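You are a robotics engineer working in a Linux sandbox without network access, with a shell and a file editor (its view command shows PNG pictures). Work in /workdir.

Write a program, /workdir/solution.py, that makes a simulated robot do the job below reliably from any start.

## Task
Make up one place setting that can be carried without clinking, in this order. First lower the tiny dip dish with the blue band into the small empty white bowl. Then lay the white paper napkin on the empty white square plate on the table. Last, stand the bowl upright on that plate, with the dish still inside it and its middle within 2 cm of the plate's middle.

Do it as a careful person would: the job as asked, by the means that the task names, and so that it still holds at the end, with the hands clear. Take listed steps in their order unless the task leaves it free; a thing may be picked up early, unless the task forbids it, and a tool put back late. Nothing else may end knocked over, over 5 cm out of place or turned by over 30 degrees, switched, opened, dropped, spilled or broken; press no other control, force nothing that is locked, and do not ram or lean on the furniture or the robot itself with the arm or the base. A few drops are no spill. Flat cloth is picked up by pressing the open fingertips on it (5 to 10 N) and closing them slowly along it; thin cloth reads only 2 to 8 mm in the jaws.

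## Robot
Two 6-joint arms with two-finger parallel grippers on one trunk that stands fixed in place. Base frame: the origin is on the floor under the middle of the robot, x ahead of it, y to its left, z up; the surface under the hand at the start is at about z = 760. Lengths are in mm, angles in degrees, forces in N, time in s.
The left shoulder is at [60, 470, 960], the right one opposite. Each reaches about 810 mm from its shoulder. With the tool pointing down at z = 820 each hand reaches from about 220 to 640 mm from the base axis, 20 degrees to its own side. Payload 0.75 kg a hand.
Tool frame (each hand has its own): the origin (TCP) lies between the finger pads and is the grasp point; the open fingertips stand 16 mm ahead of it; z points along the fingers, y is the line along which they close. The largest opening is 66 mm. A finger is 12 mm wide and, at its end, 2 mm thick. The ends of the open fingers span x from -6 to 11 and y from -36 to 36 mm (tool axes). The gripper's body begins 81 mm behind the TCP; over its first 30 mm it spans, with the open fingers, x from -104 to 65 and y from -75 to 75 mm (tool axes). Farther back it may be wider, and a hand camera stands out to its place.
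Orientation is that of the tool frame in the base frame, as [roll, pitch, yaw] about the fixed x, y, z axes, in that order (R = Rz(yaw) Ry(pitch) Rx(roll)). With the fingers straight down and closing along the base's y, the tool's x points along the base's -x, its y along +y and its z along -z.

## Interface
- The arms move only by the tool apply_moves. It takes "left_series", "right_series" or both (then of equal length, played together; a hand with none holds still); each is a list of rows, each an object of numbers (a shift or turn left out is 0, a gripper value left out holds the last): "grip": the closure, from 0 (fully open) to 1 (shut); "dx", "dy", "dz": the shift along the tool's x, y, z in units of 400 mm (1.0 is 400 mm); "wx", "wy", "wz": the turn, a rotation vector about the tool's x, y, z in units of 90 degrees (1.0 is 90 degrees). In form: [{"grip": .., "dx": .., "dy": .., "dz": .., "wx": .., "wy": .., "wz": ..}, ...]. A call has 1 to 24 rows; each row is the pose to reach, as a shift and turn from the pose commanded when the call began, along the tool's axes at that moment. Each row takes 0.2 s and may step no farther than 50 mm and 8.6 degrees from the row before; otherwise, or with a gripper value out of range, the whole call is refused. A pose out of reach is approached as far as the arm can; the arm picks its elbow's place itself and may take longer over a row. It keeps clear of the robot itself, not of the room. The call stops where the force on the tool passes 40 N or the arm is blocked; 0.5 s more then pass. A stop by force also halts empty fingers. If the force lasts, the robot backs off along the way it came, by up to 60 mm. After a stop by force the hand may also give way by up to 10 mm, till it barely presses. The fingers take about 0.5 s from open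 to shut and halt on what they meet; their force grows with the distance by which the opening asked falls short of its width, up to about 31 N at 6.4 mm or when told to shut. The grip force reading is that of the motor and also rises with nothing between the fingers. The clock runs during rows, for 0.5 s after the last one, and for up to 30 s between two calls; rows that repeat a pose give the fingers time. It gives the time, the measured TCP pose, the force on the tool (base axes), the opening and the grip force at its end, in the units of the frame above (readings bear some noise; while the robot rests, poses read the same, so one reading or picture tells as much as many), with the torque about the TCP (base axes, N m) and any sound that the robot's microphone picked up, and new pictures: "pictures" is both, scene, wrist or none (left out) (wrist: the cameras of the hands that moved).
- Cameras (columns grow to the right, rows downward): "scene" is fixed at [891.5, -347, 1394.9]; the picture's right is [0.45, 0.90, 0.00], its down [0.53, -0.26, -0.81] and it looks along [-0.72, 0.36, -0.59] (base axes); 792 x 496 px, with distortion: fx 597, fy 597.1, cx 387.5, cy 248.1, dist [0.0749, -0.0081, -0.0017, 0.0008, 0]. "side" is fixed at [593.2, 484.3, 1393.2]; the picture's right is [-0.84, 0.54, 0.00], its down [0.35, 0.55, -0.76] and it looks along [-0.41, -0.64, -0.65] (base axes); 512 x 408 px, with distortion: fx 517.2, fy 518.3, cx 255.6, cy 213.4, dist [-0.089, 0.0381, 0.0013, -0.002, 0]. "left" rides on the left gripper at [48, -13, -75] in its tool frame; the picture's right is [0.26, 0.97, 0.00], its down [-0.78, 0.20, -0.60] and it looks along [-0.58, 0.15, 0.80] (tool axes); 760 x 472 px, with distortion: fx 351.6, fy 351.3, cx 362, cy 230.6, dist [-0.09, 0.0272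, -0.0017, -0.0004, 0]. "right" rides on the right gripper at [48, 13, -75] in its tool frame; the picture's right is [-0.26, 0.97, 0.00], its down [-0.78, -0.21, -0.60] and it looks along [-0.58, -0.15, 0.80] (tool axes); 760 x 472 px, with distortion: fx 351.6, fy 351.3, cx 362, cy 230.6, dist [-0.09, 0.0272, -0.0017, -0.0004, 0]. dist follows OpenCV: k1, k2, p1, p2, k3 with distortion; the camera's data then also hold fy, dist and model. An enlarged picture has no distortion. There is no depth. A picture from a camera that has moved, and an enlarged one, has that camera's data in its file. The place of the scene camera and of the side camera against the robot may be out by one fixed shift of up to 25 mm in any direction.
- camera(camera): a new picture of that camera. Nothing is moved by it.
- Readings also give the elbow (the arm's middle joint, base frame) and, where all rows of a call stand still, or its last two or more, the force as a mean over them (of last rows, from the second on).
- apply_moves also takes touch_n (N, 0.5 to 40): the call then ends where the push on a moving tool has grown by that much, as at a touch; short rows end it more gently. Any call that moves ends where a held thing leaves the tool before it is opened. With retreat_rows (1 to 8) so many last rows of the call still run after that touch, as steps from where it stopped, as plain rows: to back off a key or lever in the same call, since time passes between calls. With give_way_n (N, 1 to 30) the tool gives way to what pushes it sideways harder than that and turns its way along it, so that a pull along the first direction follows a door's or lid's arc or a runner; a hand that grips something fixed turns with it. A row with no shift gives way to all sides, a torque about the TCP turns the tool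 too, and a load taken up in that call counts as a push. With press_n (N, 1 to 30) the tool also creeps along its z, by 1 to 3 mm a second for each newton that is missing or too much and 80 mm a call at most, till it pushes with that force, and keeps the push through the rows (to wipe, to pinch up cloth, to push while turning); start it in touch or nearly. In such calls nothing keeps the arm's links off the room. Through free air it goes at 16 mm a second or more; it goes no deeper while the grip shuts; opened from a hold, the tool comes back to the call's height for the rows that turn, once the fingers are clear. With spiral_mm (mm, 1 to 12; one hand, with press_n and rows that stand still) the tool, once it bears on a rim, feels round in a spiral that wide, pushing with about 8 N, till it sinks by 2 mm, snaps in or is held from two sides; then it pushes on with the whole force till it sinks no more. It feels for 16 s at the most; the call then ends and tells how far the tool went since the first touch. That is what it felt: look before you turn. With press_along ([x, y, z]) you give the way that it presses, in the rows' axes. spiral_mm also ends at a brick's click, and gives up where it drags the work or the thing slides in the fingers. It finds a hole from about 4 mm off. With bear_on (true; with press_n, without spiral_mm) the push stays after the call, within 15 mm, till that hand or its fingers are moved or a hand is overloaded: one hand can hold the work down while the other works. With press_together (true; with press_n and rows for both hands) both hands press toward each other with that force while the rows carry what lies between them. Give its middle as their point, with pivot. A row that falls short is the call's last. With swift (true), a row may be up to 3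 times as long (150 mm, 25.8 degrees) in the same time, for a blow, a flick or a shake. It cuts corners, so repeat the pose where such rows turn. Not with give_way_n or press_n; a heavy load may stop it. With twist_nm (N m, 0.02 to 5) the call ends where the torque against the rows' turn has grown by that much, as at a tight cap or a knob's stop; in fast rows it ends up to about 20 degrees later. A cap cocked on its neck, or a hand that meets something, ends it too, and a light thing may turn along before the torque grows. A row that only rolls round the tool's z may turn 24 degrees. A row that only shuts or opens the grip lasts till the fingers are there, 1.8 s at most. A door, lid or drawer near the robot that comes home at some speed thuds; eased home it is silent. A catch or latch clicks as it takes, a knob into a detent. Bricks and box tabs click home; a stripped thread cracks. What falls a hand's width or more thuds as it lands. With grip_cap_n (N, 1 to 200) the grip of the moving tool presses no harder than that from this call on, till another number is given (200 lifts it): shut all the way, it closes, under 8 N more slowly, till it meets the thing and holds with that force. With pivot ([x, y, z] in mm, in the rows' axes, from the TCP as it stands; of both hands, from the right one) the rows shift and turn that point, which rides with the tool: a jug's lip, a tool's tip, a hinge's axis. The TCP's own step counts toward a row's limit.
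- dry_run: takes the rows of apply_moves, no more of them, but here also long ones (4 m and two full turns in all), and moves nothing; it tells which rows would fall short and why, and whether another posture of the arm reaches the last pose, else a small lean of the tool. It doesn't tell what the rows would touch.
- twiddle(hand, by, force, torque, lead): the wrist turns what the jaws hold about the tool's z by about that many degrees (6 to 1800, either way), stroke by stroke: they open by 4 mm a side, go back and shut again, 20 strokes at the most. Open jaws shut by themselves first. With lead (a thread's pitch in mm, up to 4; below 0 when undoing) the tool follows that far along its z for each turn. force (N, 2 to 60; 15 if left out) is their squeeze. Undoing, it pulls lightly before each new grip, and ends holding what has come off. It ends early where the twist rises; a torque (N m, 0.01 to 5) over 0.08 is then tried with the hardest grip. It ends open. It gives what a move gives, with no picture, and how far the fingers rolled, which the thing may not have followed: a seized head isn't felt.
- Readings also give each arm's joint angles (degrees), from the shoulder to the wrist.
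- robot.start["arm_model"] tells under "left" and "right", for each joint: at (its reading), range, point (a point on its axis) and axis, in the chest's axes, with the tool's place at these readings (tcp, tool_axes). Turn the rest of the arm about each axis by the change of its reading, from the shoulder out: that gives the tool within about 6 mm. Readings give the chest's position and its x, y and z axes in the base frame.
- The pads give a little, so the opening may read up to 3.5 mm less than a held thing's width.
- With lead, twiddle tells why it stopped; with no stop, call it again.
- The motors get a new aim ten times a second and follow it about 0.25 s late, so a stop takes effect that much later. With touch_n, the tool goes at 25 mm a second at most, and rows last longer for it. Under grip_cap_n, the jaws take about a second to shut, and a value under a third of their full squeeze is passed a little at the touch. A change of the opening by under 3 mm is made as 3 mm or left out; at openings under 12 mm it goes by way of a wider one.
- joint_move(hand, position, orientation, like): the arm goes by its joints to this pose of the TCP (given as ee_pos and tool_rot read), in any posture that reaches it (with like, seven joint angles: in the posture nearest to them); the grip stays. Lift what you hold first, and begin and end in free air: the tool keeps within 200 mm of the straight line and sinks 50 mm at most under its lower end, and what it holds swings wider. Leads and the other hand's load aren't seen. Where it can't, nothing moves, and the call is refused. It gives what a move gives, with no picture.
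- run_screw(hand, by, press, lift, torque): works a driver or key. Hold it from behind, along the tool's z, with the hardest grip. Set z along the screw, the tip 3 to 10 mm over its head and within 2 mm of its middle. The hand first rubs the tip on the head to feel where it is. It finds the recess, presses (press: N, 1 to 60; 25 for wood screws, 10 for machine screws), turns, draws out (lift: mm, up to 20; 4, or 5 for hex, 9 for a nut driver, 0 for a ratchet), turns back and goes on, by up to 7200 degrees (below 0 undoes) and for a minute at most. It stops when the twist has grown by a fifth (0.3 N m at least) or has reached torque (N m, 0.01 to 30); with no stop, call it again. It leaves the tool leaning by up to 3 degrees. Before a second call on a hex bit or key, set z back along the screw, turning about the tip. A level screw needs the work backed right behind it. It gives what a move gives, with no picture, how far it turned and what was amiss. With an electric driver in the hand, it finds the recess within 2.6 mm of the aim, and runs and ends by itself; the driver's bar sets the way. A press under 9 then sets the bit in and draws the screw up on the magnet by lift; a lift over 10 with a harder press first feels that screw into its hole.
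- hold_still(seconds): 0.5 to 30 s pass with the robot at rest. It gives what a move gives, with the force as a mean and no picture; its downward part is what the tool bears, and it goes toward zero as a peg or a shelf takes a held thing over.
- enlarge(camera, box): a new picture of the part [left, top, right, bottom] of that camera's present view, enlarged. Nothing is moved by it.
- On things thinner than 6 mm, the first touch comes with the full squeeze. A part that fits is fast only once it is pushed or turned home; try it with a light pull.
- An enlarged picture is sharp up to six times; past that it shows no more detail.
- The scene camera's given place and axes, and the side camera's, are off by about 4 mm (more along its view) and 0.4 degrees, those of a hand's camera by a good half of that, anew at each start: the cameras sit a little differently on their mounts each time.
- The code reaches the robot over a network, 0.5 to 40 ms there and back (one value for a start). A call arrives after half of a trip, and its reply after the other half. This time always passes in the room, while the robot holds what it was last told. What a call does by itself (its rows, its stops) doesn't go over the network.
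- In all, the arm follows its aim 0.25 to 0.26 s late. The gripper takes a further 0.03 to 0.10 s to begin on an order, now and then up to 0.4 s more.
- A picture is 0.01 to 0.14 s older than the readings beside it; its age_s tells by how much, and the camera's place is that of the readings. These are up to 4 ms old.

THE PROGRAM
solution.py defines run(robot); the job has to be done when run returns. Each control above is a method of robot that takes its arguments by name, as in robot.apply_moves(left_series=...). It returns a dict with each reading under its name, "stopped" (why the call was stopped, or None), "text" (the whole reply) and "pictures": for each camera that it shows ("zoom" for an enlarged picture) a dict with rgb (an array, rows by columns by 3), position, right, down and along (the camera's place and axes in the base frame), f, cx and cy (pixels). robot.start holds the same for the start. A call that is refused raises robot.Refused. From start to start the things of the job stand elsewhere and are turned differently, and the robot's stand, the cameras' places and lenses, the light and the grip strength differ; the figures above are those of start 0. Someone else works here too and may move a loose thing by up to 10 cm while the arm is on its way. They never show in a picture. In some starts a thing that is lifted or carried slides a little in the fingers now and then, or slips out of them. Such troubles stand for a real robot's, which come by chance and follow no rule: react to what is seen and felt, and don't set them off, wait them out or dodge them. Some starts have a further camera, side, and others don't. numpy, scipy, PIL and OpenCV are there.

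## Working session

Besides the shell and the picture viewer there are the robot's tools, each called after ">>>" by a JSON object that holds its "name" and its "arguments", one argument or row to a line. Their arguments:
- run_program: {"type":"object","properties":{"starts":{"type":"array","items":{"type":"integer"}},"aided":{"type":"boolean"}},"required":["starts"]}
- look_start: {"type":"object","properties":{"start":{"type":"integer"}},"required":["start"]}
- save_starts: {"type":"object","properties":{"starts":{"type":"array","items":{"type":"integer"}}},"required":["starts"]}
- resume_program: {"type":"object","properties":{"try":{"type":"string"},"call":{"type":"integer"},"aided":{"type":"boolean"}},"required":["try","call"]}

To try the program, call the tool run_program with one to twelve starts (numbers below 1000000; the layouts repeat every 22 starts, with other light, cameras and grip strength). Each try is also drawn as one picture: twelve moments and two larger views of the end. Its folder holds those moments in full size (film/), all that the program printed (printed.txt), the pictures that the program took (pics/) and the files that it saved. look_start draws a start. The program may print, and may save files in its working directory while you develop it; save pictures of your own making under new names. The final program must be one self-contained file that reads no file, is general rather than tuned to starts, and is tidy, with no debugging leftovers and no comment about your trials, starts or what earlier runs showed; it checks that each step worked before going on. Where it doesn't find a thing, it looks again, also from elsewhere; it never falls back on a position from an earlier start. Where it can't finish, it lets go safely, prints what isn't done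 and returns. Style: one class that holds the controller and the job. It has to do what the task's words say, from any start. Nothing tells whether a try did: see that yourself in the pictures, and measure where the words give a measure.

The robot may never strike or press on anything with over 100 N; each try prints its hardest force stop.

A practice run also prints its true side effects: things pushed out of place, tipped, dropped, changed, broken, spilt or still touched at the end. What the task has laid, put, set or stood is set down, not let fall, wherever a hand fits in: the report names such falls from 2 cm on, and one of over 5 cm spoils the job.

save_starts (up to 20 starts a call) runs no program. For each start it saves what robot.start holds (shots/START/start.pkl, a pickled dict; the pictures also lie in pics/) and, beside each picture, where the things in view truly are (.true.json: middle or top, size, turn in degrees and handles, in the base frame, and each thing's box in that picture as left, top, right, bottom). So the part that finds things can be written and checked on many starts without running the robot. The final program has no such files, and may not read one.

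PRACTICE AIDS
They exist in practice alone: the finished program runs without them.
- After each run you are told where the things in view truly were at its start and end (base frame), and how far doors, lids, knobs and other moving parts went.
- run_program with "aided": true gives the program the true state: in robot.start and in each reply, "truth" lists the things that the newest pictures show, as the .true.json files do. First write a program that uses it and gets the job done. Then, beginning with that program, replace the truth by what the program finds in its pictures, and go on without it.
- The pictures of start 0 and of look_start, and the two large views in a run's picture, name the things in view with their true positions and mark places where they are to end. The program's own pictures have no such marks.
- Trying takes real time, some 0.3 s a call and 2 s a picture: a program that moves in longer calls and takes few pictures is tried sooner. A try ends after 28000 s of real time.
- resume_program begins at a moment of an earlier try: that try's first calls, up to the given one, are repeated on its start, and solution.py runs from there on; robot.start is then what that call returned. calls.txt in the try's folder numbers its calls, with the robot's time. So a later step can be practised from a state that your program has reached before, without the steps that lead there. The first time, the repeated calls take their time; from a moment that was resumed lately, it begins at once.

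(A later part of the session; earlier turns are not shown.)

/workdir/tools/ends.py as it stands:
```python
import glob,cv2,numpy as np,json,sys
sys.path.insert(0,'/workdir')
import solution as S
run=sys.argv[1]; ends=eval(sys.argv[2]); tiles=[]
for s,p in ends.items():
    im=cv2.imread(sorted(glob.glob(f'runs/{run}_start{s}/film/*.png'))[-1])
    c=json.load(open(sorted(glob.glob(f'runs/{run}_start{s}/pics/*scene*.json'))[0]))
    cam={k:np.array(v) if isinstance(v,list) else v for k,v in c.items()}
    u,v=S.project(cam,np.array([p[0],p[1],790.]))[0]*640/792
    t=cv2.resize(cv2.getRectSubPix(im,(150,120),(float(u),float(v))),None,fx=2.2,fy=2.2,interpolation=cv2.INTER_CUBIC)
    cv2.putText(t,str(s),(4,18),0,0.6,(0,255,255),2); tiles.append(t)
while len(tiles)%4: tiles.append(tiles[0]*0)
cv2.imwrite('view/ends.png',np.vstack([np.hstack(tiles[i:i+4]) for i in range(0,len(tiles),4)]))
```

View /workdir/view/ends.png

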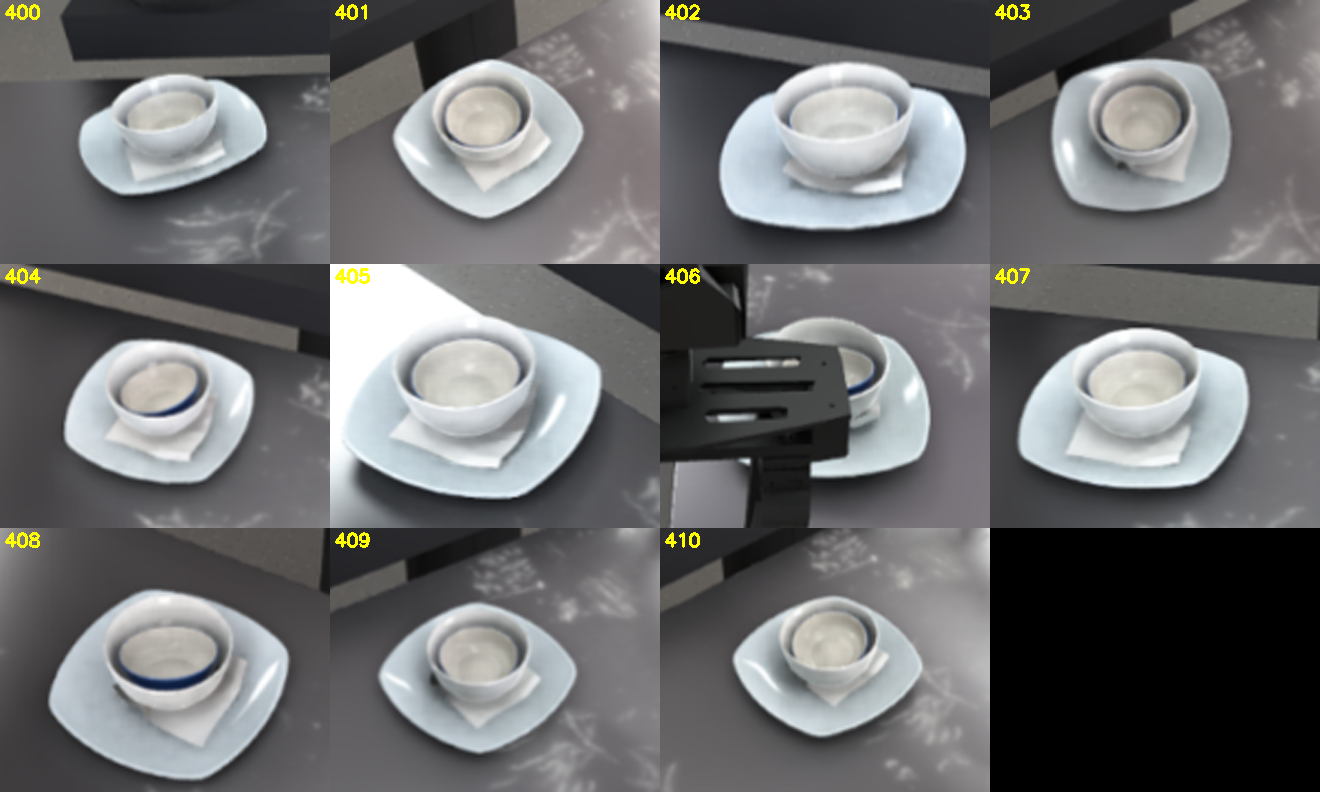

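View /workdir/runs/050_start403/film.png

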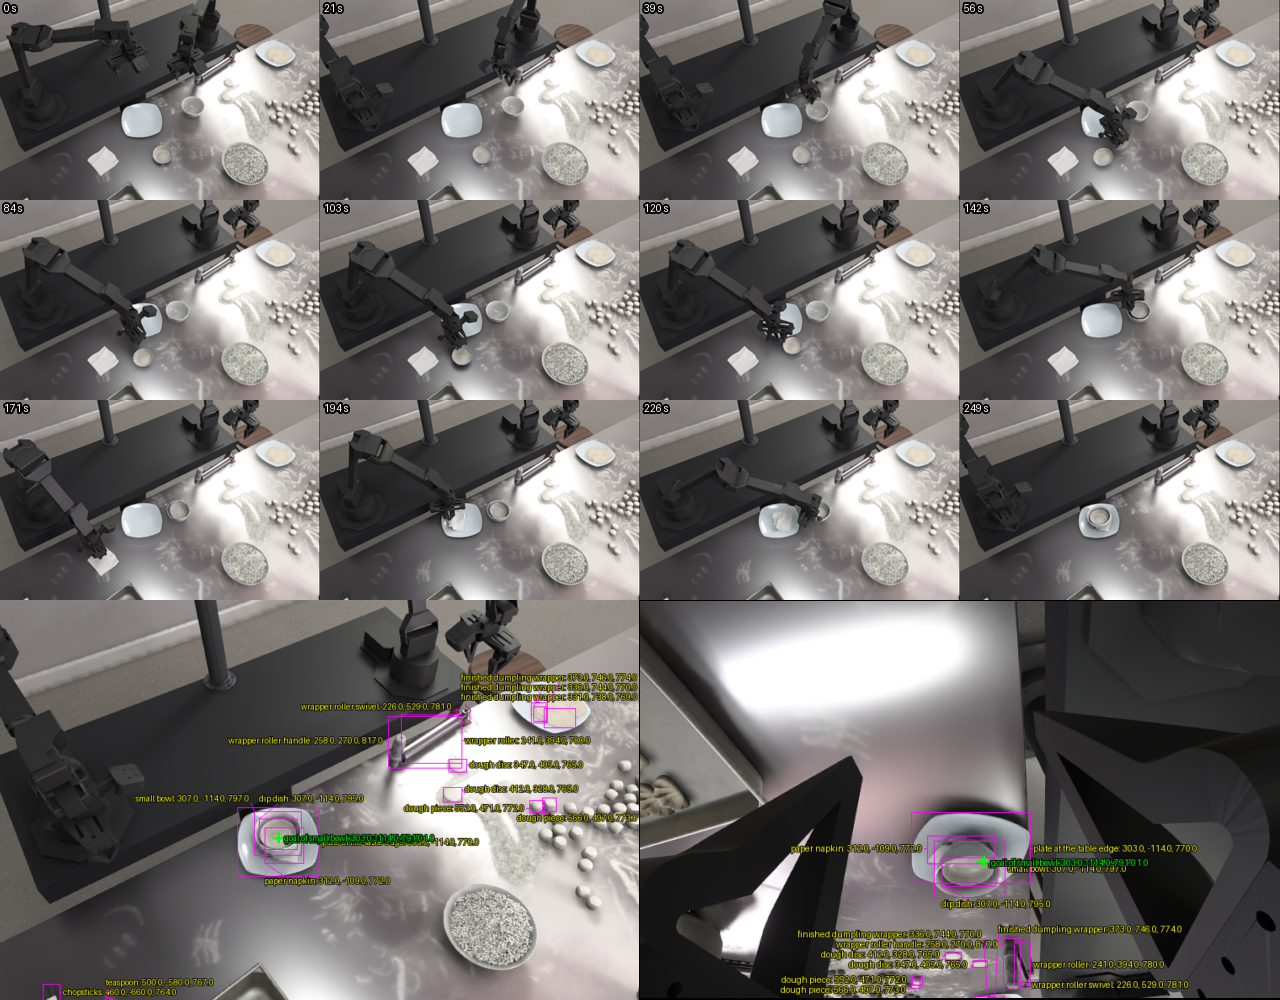

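>>> {"name": "run_program", "arguments": {
  "starts": [411,412,413,414,415,416,417,418,419,420,421]
}}

```text
start 411: the program ran to its end; ended at 141 s after 108 calls; force stops 0; side effects: none; picture: runs/051_start411/film.png
truly, at the start (base frame, mm): dip dish middle [533.0, 49.0, 775.0], turned 21.0 degrees; small bowl middle [321.0, 127.0, 788.0], turned 95.0 degrees; paper napkin middle [390.0, -340.0, 761.0], its own corners [[329.0, -305.0, 760.0], [349.0, -397.0, 760.0], [445.0, -379.0, 760.0], [427.0, -286.0, 761.0]], 100% lying open; plate at the table edge middle [396.0, -161.0, 770.0], turned -163.0 degrees; wrapper roller handle middle [259.0, 270.0, 817.0], turned to -0.0 degrees (shut 0.0, open 30.0); dough disc middle [412.0, 328.0, 765.0]; wrapper roller middle [241.0, 394.0, 780.0], turned to 0.0 degrees (shut 0.0, open 360.0); dough disc middle [347.0, 405.0, 765.0]; dumpling middle [705.0, -334.0, 774.0]
truly, at the end (base frame, mm): dip dish middle [390.0, -164.0, 795.0], turned -3.0 degrees; small bowl middle [390.0, -164.0, 797.0], turned 22.0 degrees; paper napkin middle [396.0, -147.0, 771.0], its own corners [[338.0, -127.0, 770.0], [368.0, -199.0, 786.0], [457.0, -173.0, 771.0], [417.0, -87.0, 774.0]], 94% lying open; plate at the table edge middle [390.0, -162.0, 770.0], turned -162.0 degrees; wrapper roller middle [241.0, 394.0, 780.0], turned to 0.0 degrees (shut 0.0, open 360.0); wrapper roller swivel middle [226.0, 529.0, 781.0], turned to 0.0 degrees (shut 0.0, open 360.0); dough disc middle [347.0, 405.0, 765.0]; wrapper roller handle middle [259.0, 270.0, 817.0], turned to -0.0 degrees (shut 0.0, open 30.0); dough disc middle [412.0, 328.0, 765.0]; chopsticks middle [460.0, -660.0, 764.0], turned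 -2.0 degrees; dough piece middle [552.0, 471.0, 772.0]; teaspoon middle [500.0, -580.0, 767.0], turned -10.0 degrees; dough piece middle [566.0, 497.0, 773.0]; finished dumpling wrapper middle [331.0, 738.0, 769.0], its own corners [[302.0, 768.0, 769.0], [303.0, 710.0, 769.0], [361.0, 708.0, 770.0], [360.0, 767.0, 769.0]], 100% lying open; finished dumpling wrapper middle [336.0, 744.0, 770.0], its own corners [[308.0, 773.0, 770.0], [308.0, 717.0, 770.0], [365.0, 715.0, 770.0], [364.0, 772.0, 771.0]], 100% lying open; finished dumpling wrapper middle [373.0, 745.0, 774.0], its own corners [[346.0, 773.0, 776.0], [345.0, 718.0, 773.0], [404.0, 722.0, 776.0], [401.0, 773.0, 775.0]], 100% lying open
truly, parts that move: wrapper roller handle turns from 0 (shut) to 30 (open) degrees: -0 at the start, -0 to -0 on the way, -0 at the end; wrapper roller turns from 0 (shut) to 360 (open) degrees: 0 at the start, 0 to 0 on the way, 0 at the end; wrapper roller swivel turns from 0 (shut) to 360 (open) degrees: 0 at the start, 0 to 0 on the way, 0 at the end

start 412: the program ran to its end; ended at 134 s after 110 calls; force stops 0; side effects: none; picture: runs/051_start412/film.png
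truly, at the start (base frame, mm): dip dish middle [601.0, 98.0, 775.0], turned 24.0 degrees; small bowl middle [445.0, 108.0, 788.0], turned -27.0 degrees; paper napkin middle [440.0, -290.0, 761.0], its own corners [[379.0, -255.0, 760.0], [399.0, -347.0, 760.0], [495.0, -329.0, 760.0], [477.0, -236.0, 761.0]], 100% lying open; plate at the table edge middle [386.0, -115.0, 770.0], turned 2.0 degrees; finished dumpling wrapper middle [381.0, 788.0, 769.0], its own corners [[352.0, 817.0, 769.0], [353.0, 760.0, 769.0], [411.0, 758.0, 770.0], [410.0, 817.0, 769.0]], 100% lying open; finished dumpling wrapper middle [386.0, 794.0, 770.0], its own corners [[358.0, 823.0, 770.0], [358.0, 767.0, 770.0], [415.0, 765.0, 770.0], [414.0, 822.0, 771.0]], 100% lying open; finished dumpling wrapper middle [379.0, 810.0, 772.0], its own corners [[348.0, 841.0, 770.0], [348.0, 780.0, 772.0], [411.0, 778.0, 771.0], [410.0, 840.0, 772.0]], 100% lying open; plate of wrappers middle [377.0, 804.0, 770.0], turned -88.0 degrees; finished dumpling wrapper middle [366.0, 831.0, 771.0], its own corners [[338.0, 860.0, 772.0], [335.0, 802.0, 770.0], [397.0, 806.0, 772.0], [396.0, 859.0, 771.0]], 100% lying open; finished dumpling wrapper middle [423.0, 795.0, 774.0], its own corners [[396.0, 823.0, 776.0], [395.0, 768.0, 773.0], [454.0, 772.0, 776.0], [451.0, 823.0, 775.0]], 100% lying open; wrapper roller swivel middle [276.0, 579.0, 781.0], turned to 0.0 degrees (shut 0.0, open 360.0); finished dumpling wrapper middle [408.0, 851.0, 772.0], its own corners [[381.0, 881.0, 775.0], [381.0, 819.0, 770.0], [438.0, 826.0, 771.0], [438.0, 878.0, 779.0]], 100% lying open; wrapper roller middle [291.0, 444.0, 780.0], turned to 0.0 degrees (shut 0.0, open 360.0); dough disc middle [397.0, 455.0, 765.0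]; dough piece middle [629.0, 799.0, 772.0]; dough piece middle [661.0, 731.0, 772.0]
truly, at the end (base frame, mm): dip dish middle [381.0, -115.0, 795.0], turned 10.0 degrees; small bowl middle [381.0, -115.0, 797.0], turned -93.0 degrees; paper napkin middle [378.0, -113.0, 771.0], its own corners [[327.0, -74.0, 776.0], [330.0, -143.0, 790.0], [419.0, -165.0, 771.0], [425.0, -71.0, 772.0]], 90% lying open; plate at the table edge middle [376.0, -115.0, 770.0], turned 1.0 degrees; wrapper roller middle [291.0, 444.0, 780.0], turned to 0.0 degrees (shut 0.0, open 360.0); wrapper roller handle middle [309.0, 320.0, 817.0], turned to -0.0 degrees (shut 0.0, open 30.0); wrapper roller swivel middle [276.0, 579.0, 781.0], turned to 0.0 degrees (shut 0.0, open 360.0); dough disc middle [397.0, 455.0, 765.0]; dough disc middle [462.0, 378.0, 765.0]; chopsticks middle [510.0, -610.0, 764.0], turned -2.0 degrees; teaspoon middle [550.0, -530.0, 767.0], turned -10.0 degrees; dough piece middle [602.0, 521.0, 772.0]; dough piece middle [616.0, 547.0, 773.0]; finished dumpling wrapper middle [381.0, 788.0, 769.0], its own corners [[352.0, 817.0, 769.0], [353.0, 760.0, 769.0], [411.0, 758.0, 770.0], [410.0, 817.0, 769.0]], 100% lying open; finished dumpling wrapper middle [386.0, 794.0, 770.0], its own corners [[358.0, 823.0, 770.0], [358.0, 767.0, 770.0], [415.0, 765.0, 770.0], [414.0, 822.0, 771.0]], 100% lying open; plate of wrappers middle [377.0, 804.0, 770.0], turned -88.0 degrees
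truly, parts that move: wrapper roller swivel turns from 0 (shut) to 360 (open) degrees: 0 at the start, 0 to 0 on the way, 0 at the end; wrapper roller turns from 0 (shut) to 360 (open) degrees: 0 at the start, 0 to 0 on the way, 0 at the end; wrapper roller handle turns from 0 (shut) to 30 (open) degrees: -0 at the start, -0 to -0 on the way, -0 at the end

start 413: the program ran to its end; ended at 176 s after 144 calls; force stops 0; side effects: none; picture: runs/051_start413/film.png
truly, at the start (base frame, mm): dip dish middle [554.0, -151.0, 775.0], turned -87.0 degrees; small bowl middle [499.0, 101.0, 788.0], turned 27.0 degrees; paper napkin middle [390.0, -340.0, 761.0], its own corners [[329.0, -305.0, 760.0], [349.0, -397.0, 760.0], [445.0, -379.0, 760.0], [427.0, -286.0, 761.0]], 100% lying open; plate at the table edge middle [311.0, -145.0, 770.0], turned 124.0 degrees; wrapper roller handle middle [258.0, 270.0, 817.0], turned to -0.0 degrees (shut 0.0, open 30.0); chopsticks middle [460.0, -660.0, 764.0], turned -2.0 degrees; small steel tray middle [460.0, -900.0, 784.0], turned -86.0 degrees; dough disc middle [412.0, 328.0, 765.0]; teaspoon middle [500.0, -580.0, 767.0], turned -10.0 degrees; wrapper roller middle [241.0, 394.0, 780.0], turned to 0.0 degrees (shut 0.0, open 360.0); dough disc middle [347.0, 405.0, 765.0]
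truly, at the end (base frame, mm): dip dish middle [298.0, -154.0, 796.0], turned -100.0 degrees; small bowl middle [298.0, -153.0, 797.0], turned -33.0 degrees; paper napkin middle [307.0, -153.0, 771.0], its own corners [[250.0, -152.0, 789.0], [285.0, -204.0, 790.0], [371.0, -171.0, 773.0], [322.0, -91.0, 771.0]], 94% lying open; plate at the table edge middle [300.0, -152.0, 770.0], turned 124.0 degrees; wrapper roller middle [241.0, 394.0, 780.0], turned to 0.0 degrees (shut 0.0, open 360.0); wrapper roller swivel middle [226.0, 529.0, 781.0], turned to 0.0 degrees (shut 0.0, open 360.0); dough disc middle [347.0, 405.0, 765.0]; wrapper roller handle middle [258.0, 270.0, 817.0], turned to -0.0 degrees (shut 0.0, open 30.0); dough disc middle [412.0, 328.0, 765.0]; chopsticks middle [460.0, -660.0, 764.0], turned -2.0 degrees; dough piece middle [552.0, 471.0, 772.0]; teaspoon middle [500.0, -580.0, 767.0], turned -10.0 degrees; finished dumpling wrapper middle [331.0, 738.0, 769.0], its own corners [[302.0, 768.0, 769.0], [303.0, 710.0, 769.0], [361.0, 708.0, 770.0], [360.0, 767.0, 769.0]], 100% lying open; finished dumpling wrapper middle [336.0, 744.0, 770.0], its own corners [[307.0, 773.0, 770.0], [308.0, 717.0, 770.0], [364.0, 715.0, 770.0], [364.0, 772.0, 771.0]], 100% lying open; finished dumpling wrapper middle [373.0, 746.0, 774.0], its own corners [[346.0, 774.0, 776.0], [345.0, 718.0, 773.0], [404.0, 722.0, 776.0], [401.0, 773.0, 775.0]], 100% lying open; plate of wrappers middle [327.0, 754.0, 770.0], turned -88.0 degrees
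truly, parts that move: wrapper roller handle turns from 0 (shut) to 30 (open) degrees: -0 at the start, -0 to -0 on the way, -0 at the end; wrapper roller turns from 0 (shut) to 360 (open) degrees: 0 at the start, 0 to 0 on the way, 0 at the end; wrapper roller swivel turns from 0 (shut) to 360 (open) degrees: 0 at the start, 0 to 0 on the way, 0 at the end

start 414: the program ran to its end; ended at 149 s after 110 calls; force stops 0; side effects: none; picture: runs/051_start414/film.png
truly, at the start (base frame, mm): dip dish middle [525.0, 28.0, 775.0], turned 125.0 degrees; small bowl middle [269.0, 39.0, 788.0], turned -15.0 degrees; paper napkin middle [390.0, -340.0, 761.0], its own corners [[329.0, -305.0, 760.0], [349.0, -397.0, 760.0], [445.0, -379.0, 760.0], [427.0, -286.0, 761.0]], 100% lying open; plate at the table edge middle [318.0, -164.0, 770.0], turned 165.0 degrees; wrapper roller handle middle [259.0, 270.0, 817.0], turned to -0.0 degrees (shut 0.0, open 30.0); dough disc middle [412.0, 328.0, 765.0]; wrapper roller middle [241.0, 394.0, 780.0], turned to 0.0 degrees (shut 0.0, open 360.0)
truly, at the end (base frame, mm): dip dish middle [314.0, -182.0, 797.0], turned 114.0 degrees; small bowl middle [318.0, -179.0, 797.0], turned -74.0 degrees; paper napkin middle [315.0, -173.0, 772.0], its own corners [[278.0, -206.0, 800.0], [340.0, -217.0, 788.0], [374.0, -144.0, 771.0], [283.0, -118.0, 774.0]], 87% lying open; plate at the table edge middle [316.0, -178.0, 770.0], turned 165.0 degrees; wrapper roller middle [241.0, 394.0, 780.0], turned to 0.0 degrees (shut 0.0, open 360.0); wrapper roller swivel middle [226.0, 529.0, 781.0], turned to 0.0 degrees (shut 0.0, open 360.0); dough disc middle [347.0, 405.0, 765.0]; wrapper roller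 handle middle [259.0, 270.0, 817.0], turned to -0.0 degrees (shut 0.0, open 30.0); dough disc middle [412.0, 328.0, 765.0]; chopsticks middle [460.0, -660.0, 764.0], turned -2.0 degrees; dough piece middle [552.0, 471.0, 772.0]; teaspoon middle [500.0, -580.0, 767.0], turned -10.0 degrees; dough piece middle [566.0, 497.0, 773.0]; finished dumpling wrapper middle [331.0, 738.0, 769.0], its own corners [[302.0, 768.0, 769.0], [303.0, 710.0, 769.0], [361.0, 708.0, 770.0], [360.0, 767.0, 769.0]], 100% lying open; finished dumpling wrapper middle [336.0, 744.0, 770.0], its own corners [[308.0, 773.0, 770.0], [308.0, 717.0, 770.0], [365.0, 715.0, 770.0], [364.0, 772.0, 771.0]], 100% lying open; finished dumpling wrapper middle [373.0, 745.0, 774.0], its own corners [[346.0, 773.0, 776.0], [345.0, 718.0, 773.0], [404.0, 722.0, 776.0], [401.0, 773.0, 775.0]], 100% lying open
truly, parts that move: wrapper roller handle turns from 0 (shut) to 30 (open) degrees: -0 at the start, -0 to -0 on the way, -0 at the end; wrapper roller turns from 0 (shut) to 360 (open) degrees: 0 at the start, 0 to 0 on the way, 0 at the end; wrapper roller swivel turns from 0 (shut) to 360 (open) degrees: 0 at the start, 0 to 0 on the way, 0 at the end

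start 415: the program ran to its end; ended at 144 s after 109 calls; force stops 0; side effects: none; picture: runs/051_start415/film.png
truly, at the start (base frame, mm): dip dish middle [557.0, 16.0, 775.0], turned 35.0 degrees; small bowl middle [289.0, 0.0, 788.0], turned 69.0 degrees; paper napkin middle [390.0, -340.0, 761.0], its own corners [[329.0, -305.0, 760.0], [349.0, -397.0, 760.0], [445.0, -379.0, 760.0], [427.0, -286.0, 761.0]], 100% lying open; plate at the table edge middle [336.0, -177.0, 770.0], turned -1.0 degrees; finished dumpling wrapper middle [373.0, 745.0, 774.0], its own corners [[346.0, 773.0, 776.0], [345.0, 718.0, 773.0], [404.0, 722.0, 776.0], [401.0, 773.0, 775.0]], 100% lying open; finished dumpling wrapper middle [336.0, 744.0, 770.0], its own corners [[308.0, 773.0, 770.0], [308.0, 717.0, 770.0], [365.0, 715.0, 770.0], [364.0, 772.0, 771.0]], 100% lying open; finished dumpling wrapper middle [331.0, 738.0, 769.0], its own corners [[302.0, 768.0, 769.0], [303.0, 710.0, 769.0], [361.0, 708.0, 770.0], [360.0, 767.0, 769.0]], 100% lying open; finished dumpling wrapper middle [329.0, 760.0, 772.0], its own corners [[298.0, 791.0, 770.0], [298.0, 730.0, 772.0], [361.0, 728.0, 771.0], [360.0, 790.0, 772.0]], 100% lying open; plate of wrappers middle [327.0, 754.0, 770.0], turned -88.0 degrees; finished dumpling wrapper middle [316.0, 781.0, 771.0], its own corners [[288.0, 810.0, 772.0], [285.0, 752.0, 770.0], [347.0, 756.0, 772.0], [346.0, 809.0, 771.0]], 100% lying open; finished dumpling wrapper middle [358.0, 801.0, 772.0], its own corners [[331.0, 831.0, 775.0], [331.0, 769.0, 770.0], [388.0, 776.0, 771.0], [388.0, 828.0, 779.0]], 100% lying open; wrapper roller swivel middle [226.0, 529.0, 781.0], turned to 0.0 degrees (shut 0.0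, open 360.0); dough piece middle [579.0, 749.0, 772.0]; dough piece middle [611.0, 681.0, 772.0]; dough piece middle [623.0, 646.0, 772.0]; dough piece middle [566.0, 497.0, 773.0]
truly, at the end (base frame, mm): dip dish middle [340.0, -196.0, 798.0], turned 129.0 degrees; small bowl middle [338.0, -193.0, 797.0], turned 117.0 degrees; paper napkin middle [339.0, -181.0, 771.0], its own corners [[300.0, -221.0, 786.0], [374.0, -228.0, 791.0], [389.0, -138.0, 772.0], [295.0, -141.0, 771.0]], 91% lying open; plate at the table edge middle [336.0, -193.0, 770.0], turned -1.0 degrees; wrapper roller middle [241.0, 394.0, 780.0], turned to 0.0 degrees (shut 0.0, open 360.0); wrapper roller swivel middle [226.0, 529.0, 781.0], turned to 0.0 degrees (shut 0.0, open 360.0); dough disc middle [347.0, 405.0, 765.0]; wrapper roller handle middle [259.0, 270.0, 817.0], turned to -0.0 degrees (shut 0.0, open 30.0); dough disc middle [412.0, 328.0, 765.0]; chopsticks middle [460.0, -660.0, 764.0], turned -2.0 degrees; dough piece middle [552.0, 471.0, 772.0]; teaspoon middle [500.0, -580.0, 767.0], turned -10.0 degrees; dough piece middle [566.0, 497.0, 773.0]; finished dumpling wrapper middle [331.0, 738.0, 769.0], its own corners [[302.0, 768.0, 769.0], [303.0, 710.0, 769.0], [361.0, 708.0, 770.0], [360.0, 767.0, 769.0]], 100% lying open; finished dumpling wrapper middle [336.0, 744.0, 770.0], its own corners [[308.0, 773.0, 770.0], [308.0, 717.0, 770.0], [365.0, 715.0, 770.0], [364.0, 772.0, 771.0]], 100% lying open; finished dumpling wrapper middle [373.0, 745.0, 774.0], its own corners [[346.0, 773.0, 776.0], [345.0, 718.0, 773.0], [404.0, 722.0, 776.0], [401.0, 773.0, 775.0]], 100% lying open
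truly, parts that move: wrapper roller swivel turns from 0 (shut) to 360 (open) degrees: 0 at the start, 0 to 0 on the way, 0 at the end; wrapper roller turns from 0 (shut) to 360 (open) degrees: 0 at the start, 0 to 0 on the way, 0 at the end; wrapper roller handle turns from 0 (shut) to 30 (open) degrees: -0 at the start, -0 to -0 on the way, -0 at the end

start 416: the program ran to its end; ended at 146 s after 108 calls; force stops 0; side effects: none; picture: runs/051_start416/film.png
truly, at the start (base frame, mm): dip dish middle [588.0, -32.0, 775.0], turned 104.0 degrees; small bowl middle [354.0, 78.0, 788.0], turned 31.0 degrees; paper napkin middle [390.0, -340.0, 761.0], its own corners [[329.0, -305.0, 760.0], [349.0, -397.0, 760.0], [445.0, -379.0, 760.0], [427.0, -286.0, 761.0]], 100% lying open; plate at the table edge middle [324.0, -152.0, 770.0], turned 166.0 degrees; wrapper roller handle middle [259.0, 270.0, 817.0], turned to -0.0 degrees (shut 0.0, open 30.0); dough disc middle [412.0, 328.0, 765.0]; wrapper roller middle [241.0, 394.0, 780.0], turned to 0.0 degrees (shut 0.0, open 360.0); dough disc middle [347.0, 405.0, 765.0]
truly, at the end (base frame, mm): dip dish middle [323.0, -164.0, 796.0], turned 85.0 degrees; small bowl middle [322.0, -161.0, 797.0], turned 12.0 degrees; paper napkin middle [335.0, -150.0, 771.0], its own corners [[278.0, -187.0, 777.0], [354.0, -208.0, 784.0], [396.0, -124.0, 775.0], [307.0, -95.0, 772.0]], 96% lying open; plate at the table edge middle [322.0, -162.0, 770.0], turned 166.0 degrees; wrapper roller middle [241.0, 394.0, 780.0], turned to 0.0 degrees (shut 0.0, open 360.0); wrapper roller swivel middle [226.0, 529.0, 781.0], turned to 0.0 degrees (shut 0.0, open 360.0); dough disc middle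 [347.0, 405.0, 765.0]; wrapper roller handle middle [259.0, 270.0, 817.0], turned to -0.0 degrees (shut 0.0, open 30.0); dough disc middle [412.0, 328.0, 765.0]; chopsticks middle [460.0, -660.0, 764.0], turned -2.0 degrees; dough piece middle [552.0, 471.0, 772.0]; teaspoon middle [500.0, -580.0, 767.0], turned -10.0 degrees; dough piece middle [566.0, 497.0, 773.0]; finished dumpling wrapper middle [331.0, 738.0, 769.0], its own corners [[302.0, 768.0, 769.0], [303.0, 710.0, 769.0], [361.0, 708.0, 770.0], [360.0, 767.0, 769.0]], 100% lying open; finished dumpling wrapper middle [336.0, 744.0, 770.0], its own corners [[308.0, 773.0, 770.0], [308.0, 717.0, 770.0], [365.0, 715.0, 770.0], [364.0, 772.0, 771.0]], 100% lying open; finished dumpling wrapper middle [373.0, 745.0, 774.0], its own corners [[346.0, 773.0, 776.0], [345.0, 718.0, 773.0], [404.0, 722.0, 776.0], [401.0, 773.0, 775.0]], 100% lying open
truly, parts that move: wrapper roller handle turns from 0 (shut) to 30 (open) degrees: -0 at the start, -0 to -0 on the way, -0 at the end; wrapper roller turns from 0 (shut) to 360 (open) degrees: 0 at the start, 0 to 0 on the way, 0 at the end; wrapper roller swivel turns from 0 (shut) to 360 (open) degrees: 0 at the start, 0 to 0 on the way, 0 at the end

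start 417: the program ran to its end; ended at 200 s after 171 calls; force stops 0; side effects: none; picture: runs/051_start417/film.png
truly, at the start (base frame, mm): dip dish middle [601.0, -54.0, 775.0], turned -168.0 degrees; small bowl middle [365.0, 126.0, 788.0], turned -103.0 degrees; paper napkin middle [390.0, -340.0, 761.0], its own corners [[329.0, -305.0, 760.0], [349.0, -397.0, 760.0], [445.0, -379.0, 760.0], [427.0, -286.0, 761.0]], 100% lying open; plate at the table edge middle [337.0, -155.0, 770.0], turned -172.0 degrees; wrapper roller handle middle [258.0, 270.0, 817.0], turned to -0.0 degrees (shut 0.0, open 30.0); dough disc middle [412.0, 328.0, 765.0]; wrapper roller middle [241.0, 394.0, 780.0], turned to 0.0 degrees (shut 0.0, open 360.0); dough disc middle [347.0, 405.0, 765.0]; dumpling middle [705.0, -334.0, 774.0]; flour bowl middle [727.0, 133.0, 790.0], turned -90.0 degrees
truly, at the end (base frame, mm): dip dish middle [322.0, -156.0, 795.0], turned 168.0 degrees; small bowl middle [322.0, -156.0, 797.0], turned -141.0 degrees; paper napkin middle [327.0, -151.0, 771.0], its own corners [[275.0, -119.0, 770.0], [291.0, -189.0, 790.0], [379.0, -192.0, 773.0], [363.0, -99.0, 774.0]], 90% lying open; plate at the table edge middle [321.0, -156.0, 770.0], turned -171.0 degrees; wrapper roller middle [241.0, 394.0, 780.0], turned to 0.0 degrees (shut 0.0, open 360.0); wrapper roller swivel middle [226.0, 529.0, 781.0], turned to 0.0 degrees (shut 0.0, open 360.0); dough disc middle [347.0, 405.0, 765.0]; wrapper roller handle middle [258.0, 270.0, 817.0], turned to -0.0 degrees (shut 0.0, open 30.0); dough disc middle [412.0, 328.0, 765.0]; chopsticks middle [460.0, -660.0, 764.0], turned -2.0 degrees; dough piece middle [552.0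, 471.0, 772.0]; teaspoon middle [500.0, -580.0, 767.0], turned -10.0 degrees; dough piece middle [566.0, 497.0, 773.0]; finished dumpling wrapper middle [331.0, 738.0, 769.0], its own corners [[302.0, 768.0, 769.0], [303.0, 710.0, 769.0], [361.0, 708.0, 770.0], [360.0, 767.0, 769.0]], 100% lying open; finished dumpling wrapper middle [336.0, 744.0, 770.0], its own corners [[307.0, 773.0, 770.0], [308.0, 717.0, 770.0], [364.0, 715.0, 770.0], [364.0, 772.0, 771.0]], 100% lying open; finished dumpling wrapper middle [373.0, 746.0, 774.0], its own corners [[346.0, 774.0, 776.0], [345.0, 718.0, 773.0], [404.0, 722.0, 776.0], [401.0, 773.0, 775.0]], 100% lying open
truly, parts that move: wrapper roller handle turns from 0 (shut) to 30 (open) degrees: -0 at the start, -0 to -0 on the way, -0 at the end; wrapper roller turns from 0 (shut) to 360 (open) degrees: 0 at the start, 0 to 0 on the way, 0 at the end; wrapper roller swivel turns from 0 (shut) to 360 (open) degrees: 0 at the start, 0 to 0 on the way, 0 at the end
Setback: stopped in row 6 (right hand): the held thing left the tool; the commanded pose is now the measured one

start 418: the program ran to its end; ended at 157 s after 132 calls; force stops 0; side effects: none; picture: runs/051_start418/film.png
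truly, at the start (base frame, mm): dip dish middle [514.0, 39.0, 775.0], turned -154.0 degrees; small bowl middle [364.0, 113.0, 788.0], turned -164.0 degrees; paper napkin middle [390.0, -340.0, 761.0], its own corners [[329.0, -305.0, 760.0], [349.0, -397.0, 760.0], [445.0, -379.0, 760.0], [427.0, -286.0, 761.0]], 100% lying open; plate at the table edge middle [335.0, -156.0, 770.0], turned 84.0 degrees; wrapper roller handle middle [259.0, 270.0, 817.0], turned to -0.0 degrees (shut 0.0, open 30.0); dough disc middle [412.0, 328.0, 765.0]; dough disc middle [347.0, 405.0, 765.0]; wrapper roller middle [241.0, 394.0, 780.0], turned to 0.0 degrees (shut 0.0, open 360.0); dough piece middle [552.0, 471.0, 772.0]; flour bowl middle [727.0, 133.0, 790.0], turned -90.0 degrees; dough piece middle [622.0, 426.0, 772.0]; dough piece middle [566.0, 497.0, 773.0]; wrapper roller swivel middle [226.0, 529.0, 781.0], turned to 0.0 degrees (shut 0.0, open 360.0); dough piece middle [654.0, 434.0, 771.0]; dough piece middle [629.0, 462.0, 771.0]; dough piece middle [608.0, 483.0, 771.0]
truly, at the end (base frame, mm): dip dish middle [340.0, -165.0, 795.0], turned -174.0 degrees; small bowl middle [340.0, -165.0, 797.0], turned 136.0 degrees; paper napkin middle [343.0, -151.0, 771.0], its own corners [[296.0, -191.0, 786.0], [374.0, -205.0, 788.0], [400.0, -116.0, 774.0], [307.0, -99.0, 772.0]], 95% lying open; plate at the table edge middle [335.0, -162.0, 770.0], turned 83.0 degrees; wrapper roller middle [241.0, 394.0, 780.0], turned to 0.0 degrees (shut 0.0, open 360.0); wrapper roller swivel middle [226.0, 529.0, 781.0], turned to 0.0 degrees (shut 0.0, open 360.0); dough disc middle [347.0, 405.0, 765.0]; wrapper roller handle middle [259.0, 270.0, 817.0], turned to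 -0.0 degrees (shut 0.0, open 30.0); dough disc middle [412.0, 328.0, 765.0]; chopsticks middle [460.0, -660.0, 764.0], turned -2.0 degrees; dough piece middle [552.0, 471.0, 772.0]; teaspoon middle [500.0, -580.0, 767.0], turned -10.0 degrees; dough piece middle [566.0, 497.0, 773.0]; finished dumpling wrapper middle [331.0, 738.0, 769.0], its own corners [[302.0, 768.0, 769.0], [303.0, 710.0, 769.0], [361.0, 708.0, 770.0], [360.0, 767.0, 769.0]], 100% lying open; finished dumpling wrapper middle [336.0, 744.0, 770.0], its own corners [[308.0, 773.0, 770.0], [308.0, 717.0, 770.0], [365.0, 715.0, 770.0], [364.0, 772.0, 771.0]], 100% lying open; finished dumpling wrapper middle [373.0, 745.0, 774.0], its own corners [[346.0, 773.0, 776.0], [345.0, 718.0, 773.0], [404.0, 722.0, 776.0], [401.0, 773.0, 775.0]], 100% lying open
truly, parts that move: wrapper roller handle turns from 0 (shut) to 30 (open) degrees: -0 at the start, -0 to -0 on the way, -0 at the end; wrapper roller turns from 0 (shut) to 360 (open) degrees: 0 at the start, 0 to 0 on the way, 0 at the end; wrapper roller swivel turns from 0 (shut) to 360 (open) degrees: 0 at the start, 0 to 0 on the way, 0 at the end
Setback: stopped in row 10 (left hand): the held thing left the tool; the commanded pose is now the measured one
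Setback: stopped in row 10 (right hand): the held thing left the tool; the commanded pose is now the measured one

start 419: the program ran to its end; ended at 176 s after 147 calls; force stops 0; side effects: none; picture: runs/051_start419/film.png
truly, at the start (base frame, mm): dip dish middle [662.0, -168.0, 775.0], turned 108.0 degrees; small bowl middle [433.0, 80.0, 788.0], turned 146.0 degrees; paper napkin middle [440.0, -390.0, 761.0], its own corners [[379.0, -355.0, 760.0], [399.0, -447.0, 760.0], [495.0, -429.0, 760.0], [477.0, -336.0, 761.0]], 100% lying open; plate at the table edge middle [420.0, -200.0, 770.0], turned -90.0 degrees; wrapper roller handle middle [309.0, 220.0, 817.0], turned to -0.0 degrees (shut 0.0, open 30.0); dough disc middle [462.0, 278.0, 765.0]; wrapper roller middle [291.0, 344.0, 780.0], turned to 0.0 degrees (shut 0.0, open 360.0); dough disc middle [397.0, 355.0, 765.0]
truly, at the end (base frame, mm): dip dish middle [408.0, -200.0, 796.0], turned 91.0 degrees; small bowl middle [408.0, -200.0, 797.0], turned 83.0 degrees; paper napkin middle [409.0, -198.0, 772.0], its own corners [[366.0, -170.0, 797.0], [363.0, -239.0, 790.0], [455.0, -246.0, 771.0], [452.0, -151.0, 772.0]], 92% lying open; plate at the table edge middle [405.0, -199.0, 770.0], turned -90.0 degrees; wrapper roller swivel middle [276.0, 479.0, 781.0], turned to 0.0 degrees (shut 0.0, open 360.0); wrapper roller middle [291.0, 344.0, 780.0], turned to 0.0 degrees (shut 0.0, open 360.0); dough disc middle [397.0, 355.0, 765.0]; wrapper roller handle middle [309.0, 220.0, 817.0], turned to -0.0 degrees (shut 0.0, open 30.0); dough disc middle [462.0, 278.0, 765.0]; finished dumpling wrapper middle [381.0, 688.0, 769.0], its own corners [[352.0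, 717.0, 769.0], [353.0, 660.0, 769.0], [411.0, 658.0, 770.0], [410.0, 717.0, 769.0]], 100% lying open; finished dumpling wrapper middle [386.0, 694.0, 770.0], its own corners [[358.0, 723.0, 770.0], [358.0, 667.0, 770.0], [415.0, 665.0, 770.0], [414.0, 722.0, 771.0]], 100% lying open; plate of wrappers middle [377.0, 704.0, 770.0], turned -88.0 degrees; finished dumpling wrapper middle [379.0, 710.0, 772.0], its own corners [[348.0, 741.0, 770.0], [348.0, 680.0, 772.0], [411.0, 678.0, 771.0], [410.0, 740.0, 772.0]], 100% lying open; finished dumpling wrapper middle [423.0, 695.0, 774.0], its own corners [[396.0, 723.0, 776.0], [395.0, 668.0, 773.0], [454.0, 672.0, 776.0], [451.0, 723.0, 775.0]], 100% lying open; finished dumpling wrapper middle [366.0, 731.0, 771.0], its own corners [[338.0, 760.0, 772.0], [335.0, 702.0, 770.0], [397.0, 706.0, 772.0], [396.0, 759.0, 771.0]], 100% lying open; dough piece middle [602.0, 421.0, 772.0]
truly, parts that move: wrapper roller handle turns from 0 (shut) to 30 (open) degrees: -0 at the start, -0 to -0 on the way, -0 at the end; wrapper roller turns from 0 (shut) to 360 (open) degrees: 0 at the start, 0 to 0 on the way, 0 at the end; wrapper roller swivel turns from 0 (shut) to 360 (open) degrees: 0 at the start, 0 to 0 on the way, 0 at the end

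start 420: the program ran to its end; ended at 153 s after 111 calls; force stops 0; side effects: none; picture: runs/051_start420/film.png
truly, at the start (base frame, mm): dip dish middle [556.0, 144.0, 775.0], turned -7.0 degrees; small bowl middle [355.0, 161.0, 788.0], turned 150.0 degrees; paper napkin middle [440.0, -240.0, 761.0], its own corners [[379.0, -205.0, 760.0], [399.0, -297.0, 760.0], [495.0, -279.0, 760.0], [477.0, -186.0, 761.0]], 100% lying open; plate at the table edge middle [398.0, -68.0, 770.0], turned -171.0 degrees; wrapper roller handle middle [308.0, 370.0, 817.0], turned to -0.0 degrees (shut 0.0, open 30.0); dough disc middle [462.0, 428.0, 765.0]; wrapper roller middle [291.0, 494.0, 780.0], turned to 0.0 degrees (shut 0.0, open 360.0)
truly, at the end (base frame, mm): dip dish middle [394.0, -80.0, 800.0], turned -27.0 degrees; small bowl middle [388.0, -73.0, 797.0], turned 90.0 degrees; paper napkin middle [393.0, -68.0, 772.0], its own corners [[346.0, -52.0, 797.0], [353.0, -105.0, 789.0], [445.0, -109.0, 771.0], [429.0, -15.0, 774.0]], 91% lying open; plate at the table edge middle [386.0, -70.0, 770.0], turned -171.0 degrees; wrapper roller handle middle [308.0, 370.0, 817.0], turned to -0.0 degrees (shut 0.0, open 30.0); wrapper roller middle [291.0, 494.0, 780.0], turned to 0.0 degrees (shut 0.0, open 360.0); dough disc middle [397.0, 505.0, 765.0]; wrapper roller swivel middle [276.0, 629.0, 781.0], turned to 0.0 degrees (shut 0.0, open 360.0); dough disc middle [462.0, 428.0, 765.0]; chopsticks middle [510.0, -560.0, 764.0], turned -2.0 degrees; teaspoon middle [550.0, -480.0, 767.0], turned -10.0 degrees; dough piece middle [602.0, 571.0, 772.0]; dough piece middle [616.0, 597.0, 773.0]
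truly, parts that move: wrapper roller handle turns from 0 (shut) to 30 (open) degrees: -0 at the start, -0 to -0 on the way, -0 at the end; wrapper roller turns from 0 (shut) to 360 (open) degrees: 0 at the start, 0 to 0 on the way, 0 at the end; wrapper roller swivel turns from 0 (shut) to 360 (open) degrees: 0 at the start, 0 to 0 on the way, 0 at the end

start 421: the program ran to its end; ended at 147 s after 111 calls; force stops 0; side effects: none; picture: runs/051_start421/film.png
truly, at the start (base frame, mm): dip dish middle [558.0, -11.0, 775.0], turned -145.0 degrees; small bowl middle [281.0, 63.0, 788.0], turned 122.0 degrees; paper napkin middle [390.0, -340.0, 761.0], its own corners [[329.0, -305.0, 760.0], [349.0, -397.0, 760.0], [445.0, -379.0, 760.0], [427.0, -286.0, 761.0]], 100% lying open; plate at the table edge middle [358.0, -142.0, 770.0], turned -89.0 degrees; wrapper roller handle middle [258.0, 270.0, 817.0], turned to -0.0 degrees (shut 0.0, open 30.0); dough disc middle [412.0, 328.0, 765.0]; wrapper roller middle [241.0, 394.0, 780.0], turned to 0.0 degrees (shut 0.0, open 360.0); dough disc middle [347.0, 405.0, 765.0]
truly, at the end (base frame, mm): dip dish middle [359.0, -156.0, 795.0], turned 145.0 degrees; small bowl middle [359.0, -156.0, 797.0], turned 68.0 degrees; paper napkin middle [366.0, -152.0, 772.0], its own corners [[335.0, -208.0, 771.0], [402.0, -189.0, 792.0], [409.0, -102.0, 779.0], [320.0, -122.0, 768.0]], 89% lying open; plate at the table edge middle [359.0, -157.0, 770.0], turned -89.0 degrees; wrapper roller middle [241.0, 394.0, 780.0], turned to 0.0 degrees (shut 0.0, open 360.0); wrapper roller swivel middle [226.0, 529.0, 781.0], turned to 0.0 degrees (shut 0.0, open 360.0); dough disc middle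 [347.0, 405.0, 765.0]; wrapper roller handle middle [258.0, 270.0, 817.0], turned to -0.0 degrees (shut 0.0, open 30.0); dough disc middle [412.0, 328.0, 765.0]; chopsticks middle [460.0, -660.0, 764.0], turned -2.0 degrees; dough piece middle [552.0, 471.0, 772.0]; teaspoon middle [500.0, -580.0, 767.0], turned -10.0 degrees; dough piece middle [566.0, 497.0, 773.0]; finished dumpling wrapper middle [331.0, 738.0, 769.0], its own corners [[302.0, 768.0, 769.0], [303.0, 710.0, 769.0], [361.0, 708.0, 770.0], [360.0, 767.0, 769.0]], 100% lying open; finished dumpling wrapper middle [336.0, 744.0, 770.0], its own corners [[307.0, 773.0, 770.0], [308.0, 717.0, 770.0], [364.0, 715.0, 770.0], [364.0, 772.0, 771.0]], 100% lying open; finished dumpling wrapper middle [373.0, 746.0, 774.0], its own corners [[346.0, 774.0, 776.0], [345.0, 718.0, 773.0], [404.0, 722.0, 776.0], [401.0, 773.0, 775.0]], 100% lying open
truly, parts that move: wrapper roller handle turns from 0 (shut) to 30 (open) degrees: -0 at the start, -0 to -0 on the way, -0 at the end; wrapper roller turns from 0 (shut) to 360 (open) degrees: 0 at the start, 0 to 0 on the way, 0 at the end; wrapper roller swivel turns from 0 (shut) to 360 (open) degrees: 0 at the start, 0 to 0 on the way, 0 at the end
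```

```bash
cd /workdir && cmp solution.py src/final_v8.py && echo same && python3 tools/ends.py 051 "{411:(390,-162),412:(376,-115),413:(300,-152),414:(316,-178),415:(336,-193),416:(322,-162),417:(321,-156),418:(335,-162),419:(405,-199),420:(386,-70),421:(359,-157)}"; ls view/ends.png runs/051_start418/film.png runs/051_start420/film.png; for d in runs/050_* runs/051_*; do echo "== $d"; cat $d/printed.txt; done
```

```text
same
runs/051_start418/film.png
runs/051_start420/film.png
view/ends.png
== runs/050_start400
== runs/050_start401
Setback: the dish hangs loose in the fingers
== runs/050_start402
== runs/050_start403
Setback: the dish hangs loose in the fingers
Setback: stopped in row 8 (right hand): the held thing left the tool; the commanded pose is now the measured one
== runs/050_start404
== runs/050_start405
== runs/050_start406
== runs/050_start407
== runs/050_start408
== runs/050_start409
== runs/050_start410
== runs/051_start411
== runs/051_start412
== runs/051_start413
== runs/051_start414
== runs/051_start415
== runs/051_start416
== runs/051_start417
Setback: stopped in row 6 (right hand): the held thing left the tool; the commanded pose is now the measured one
== runs/051_start418
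Setback: stopped in row 10 (left hand): the held thing left the tool; the commanded pose is now the measured one
Setback: stopped in row 10 (right hand): the held thing left the tool; the commanded pose is now the measured one
== runs/051_start419
== runs/051_start420
== runs/051_start421
```

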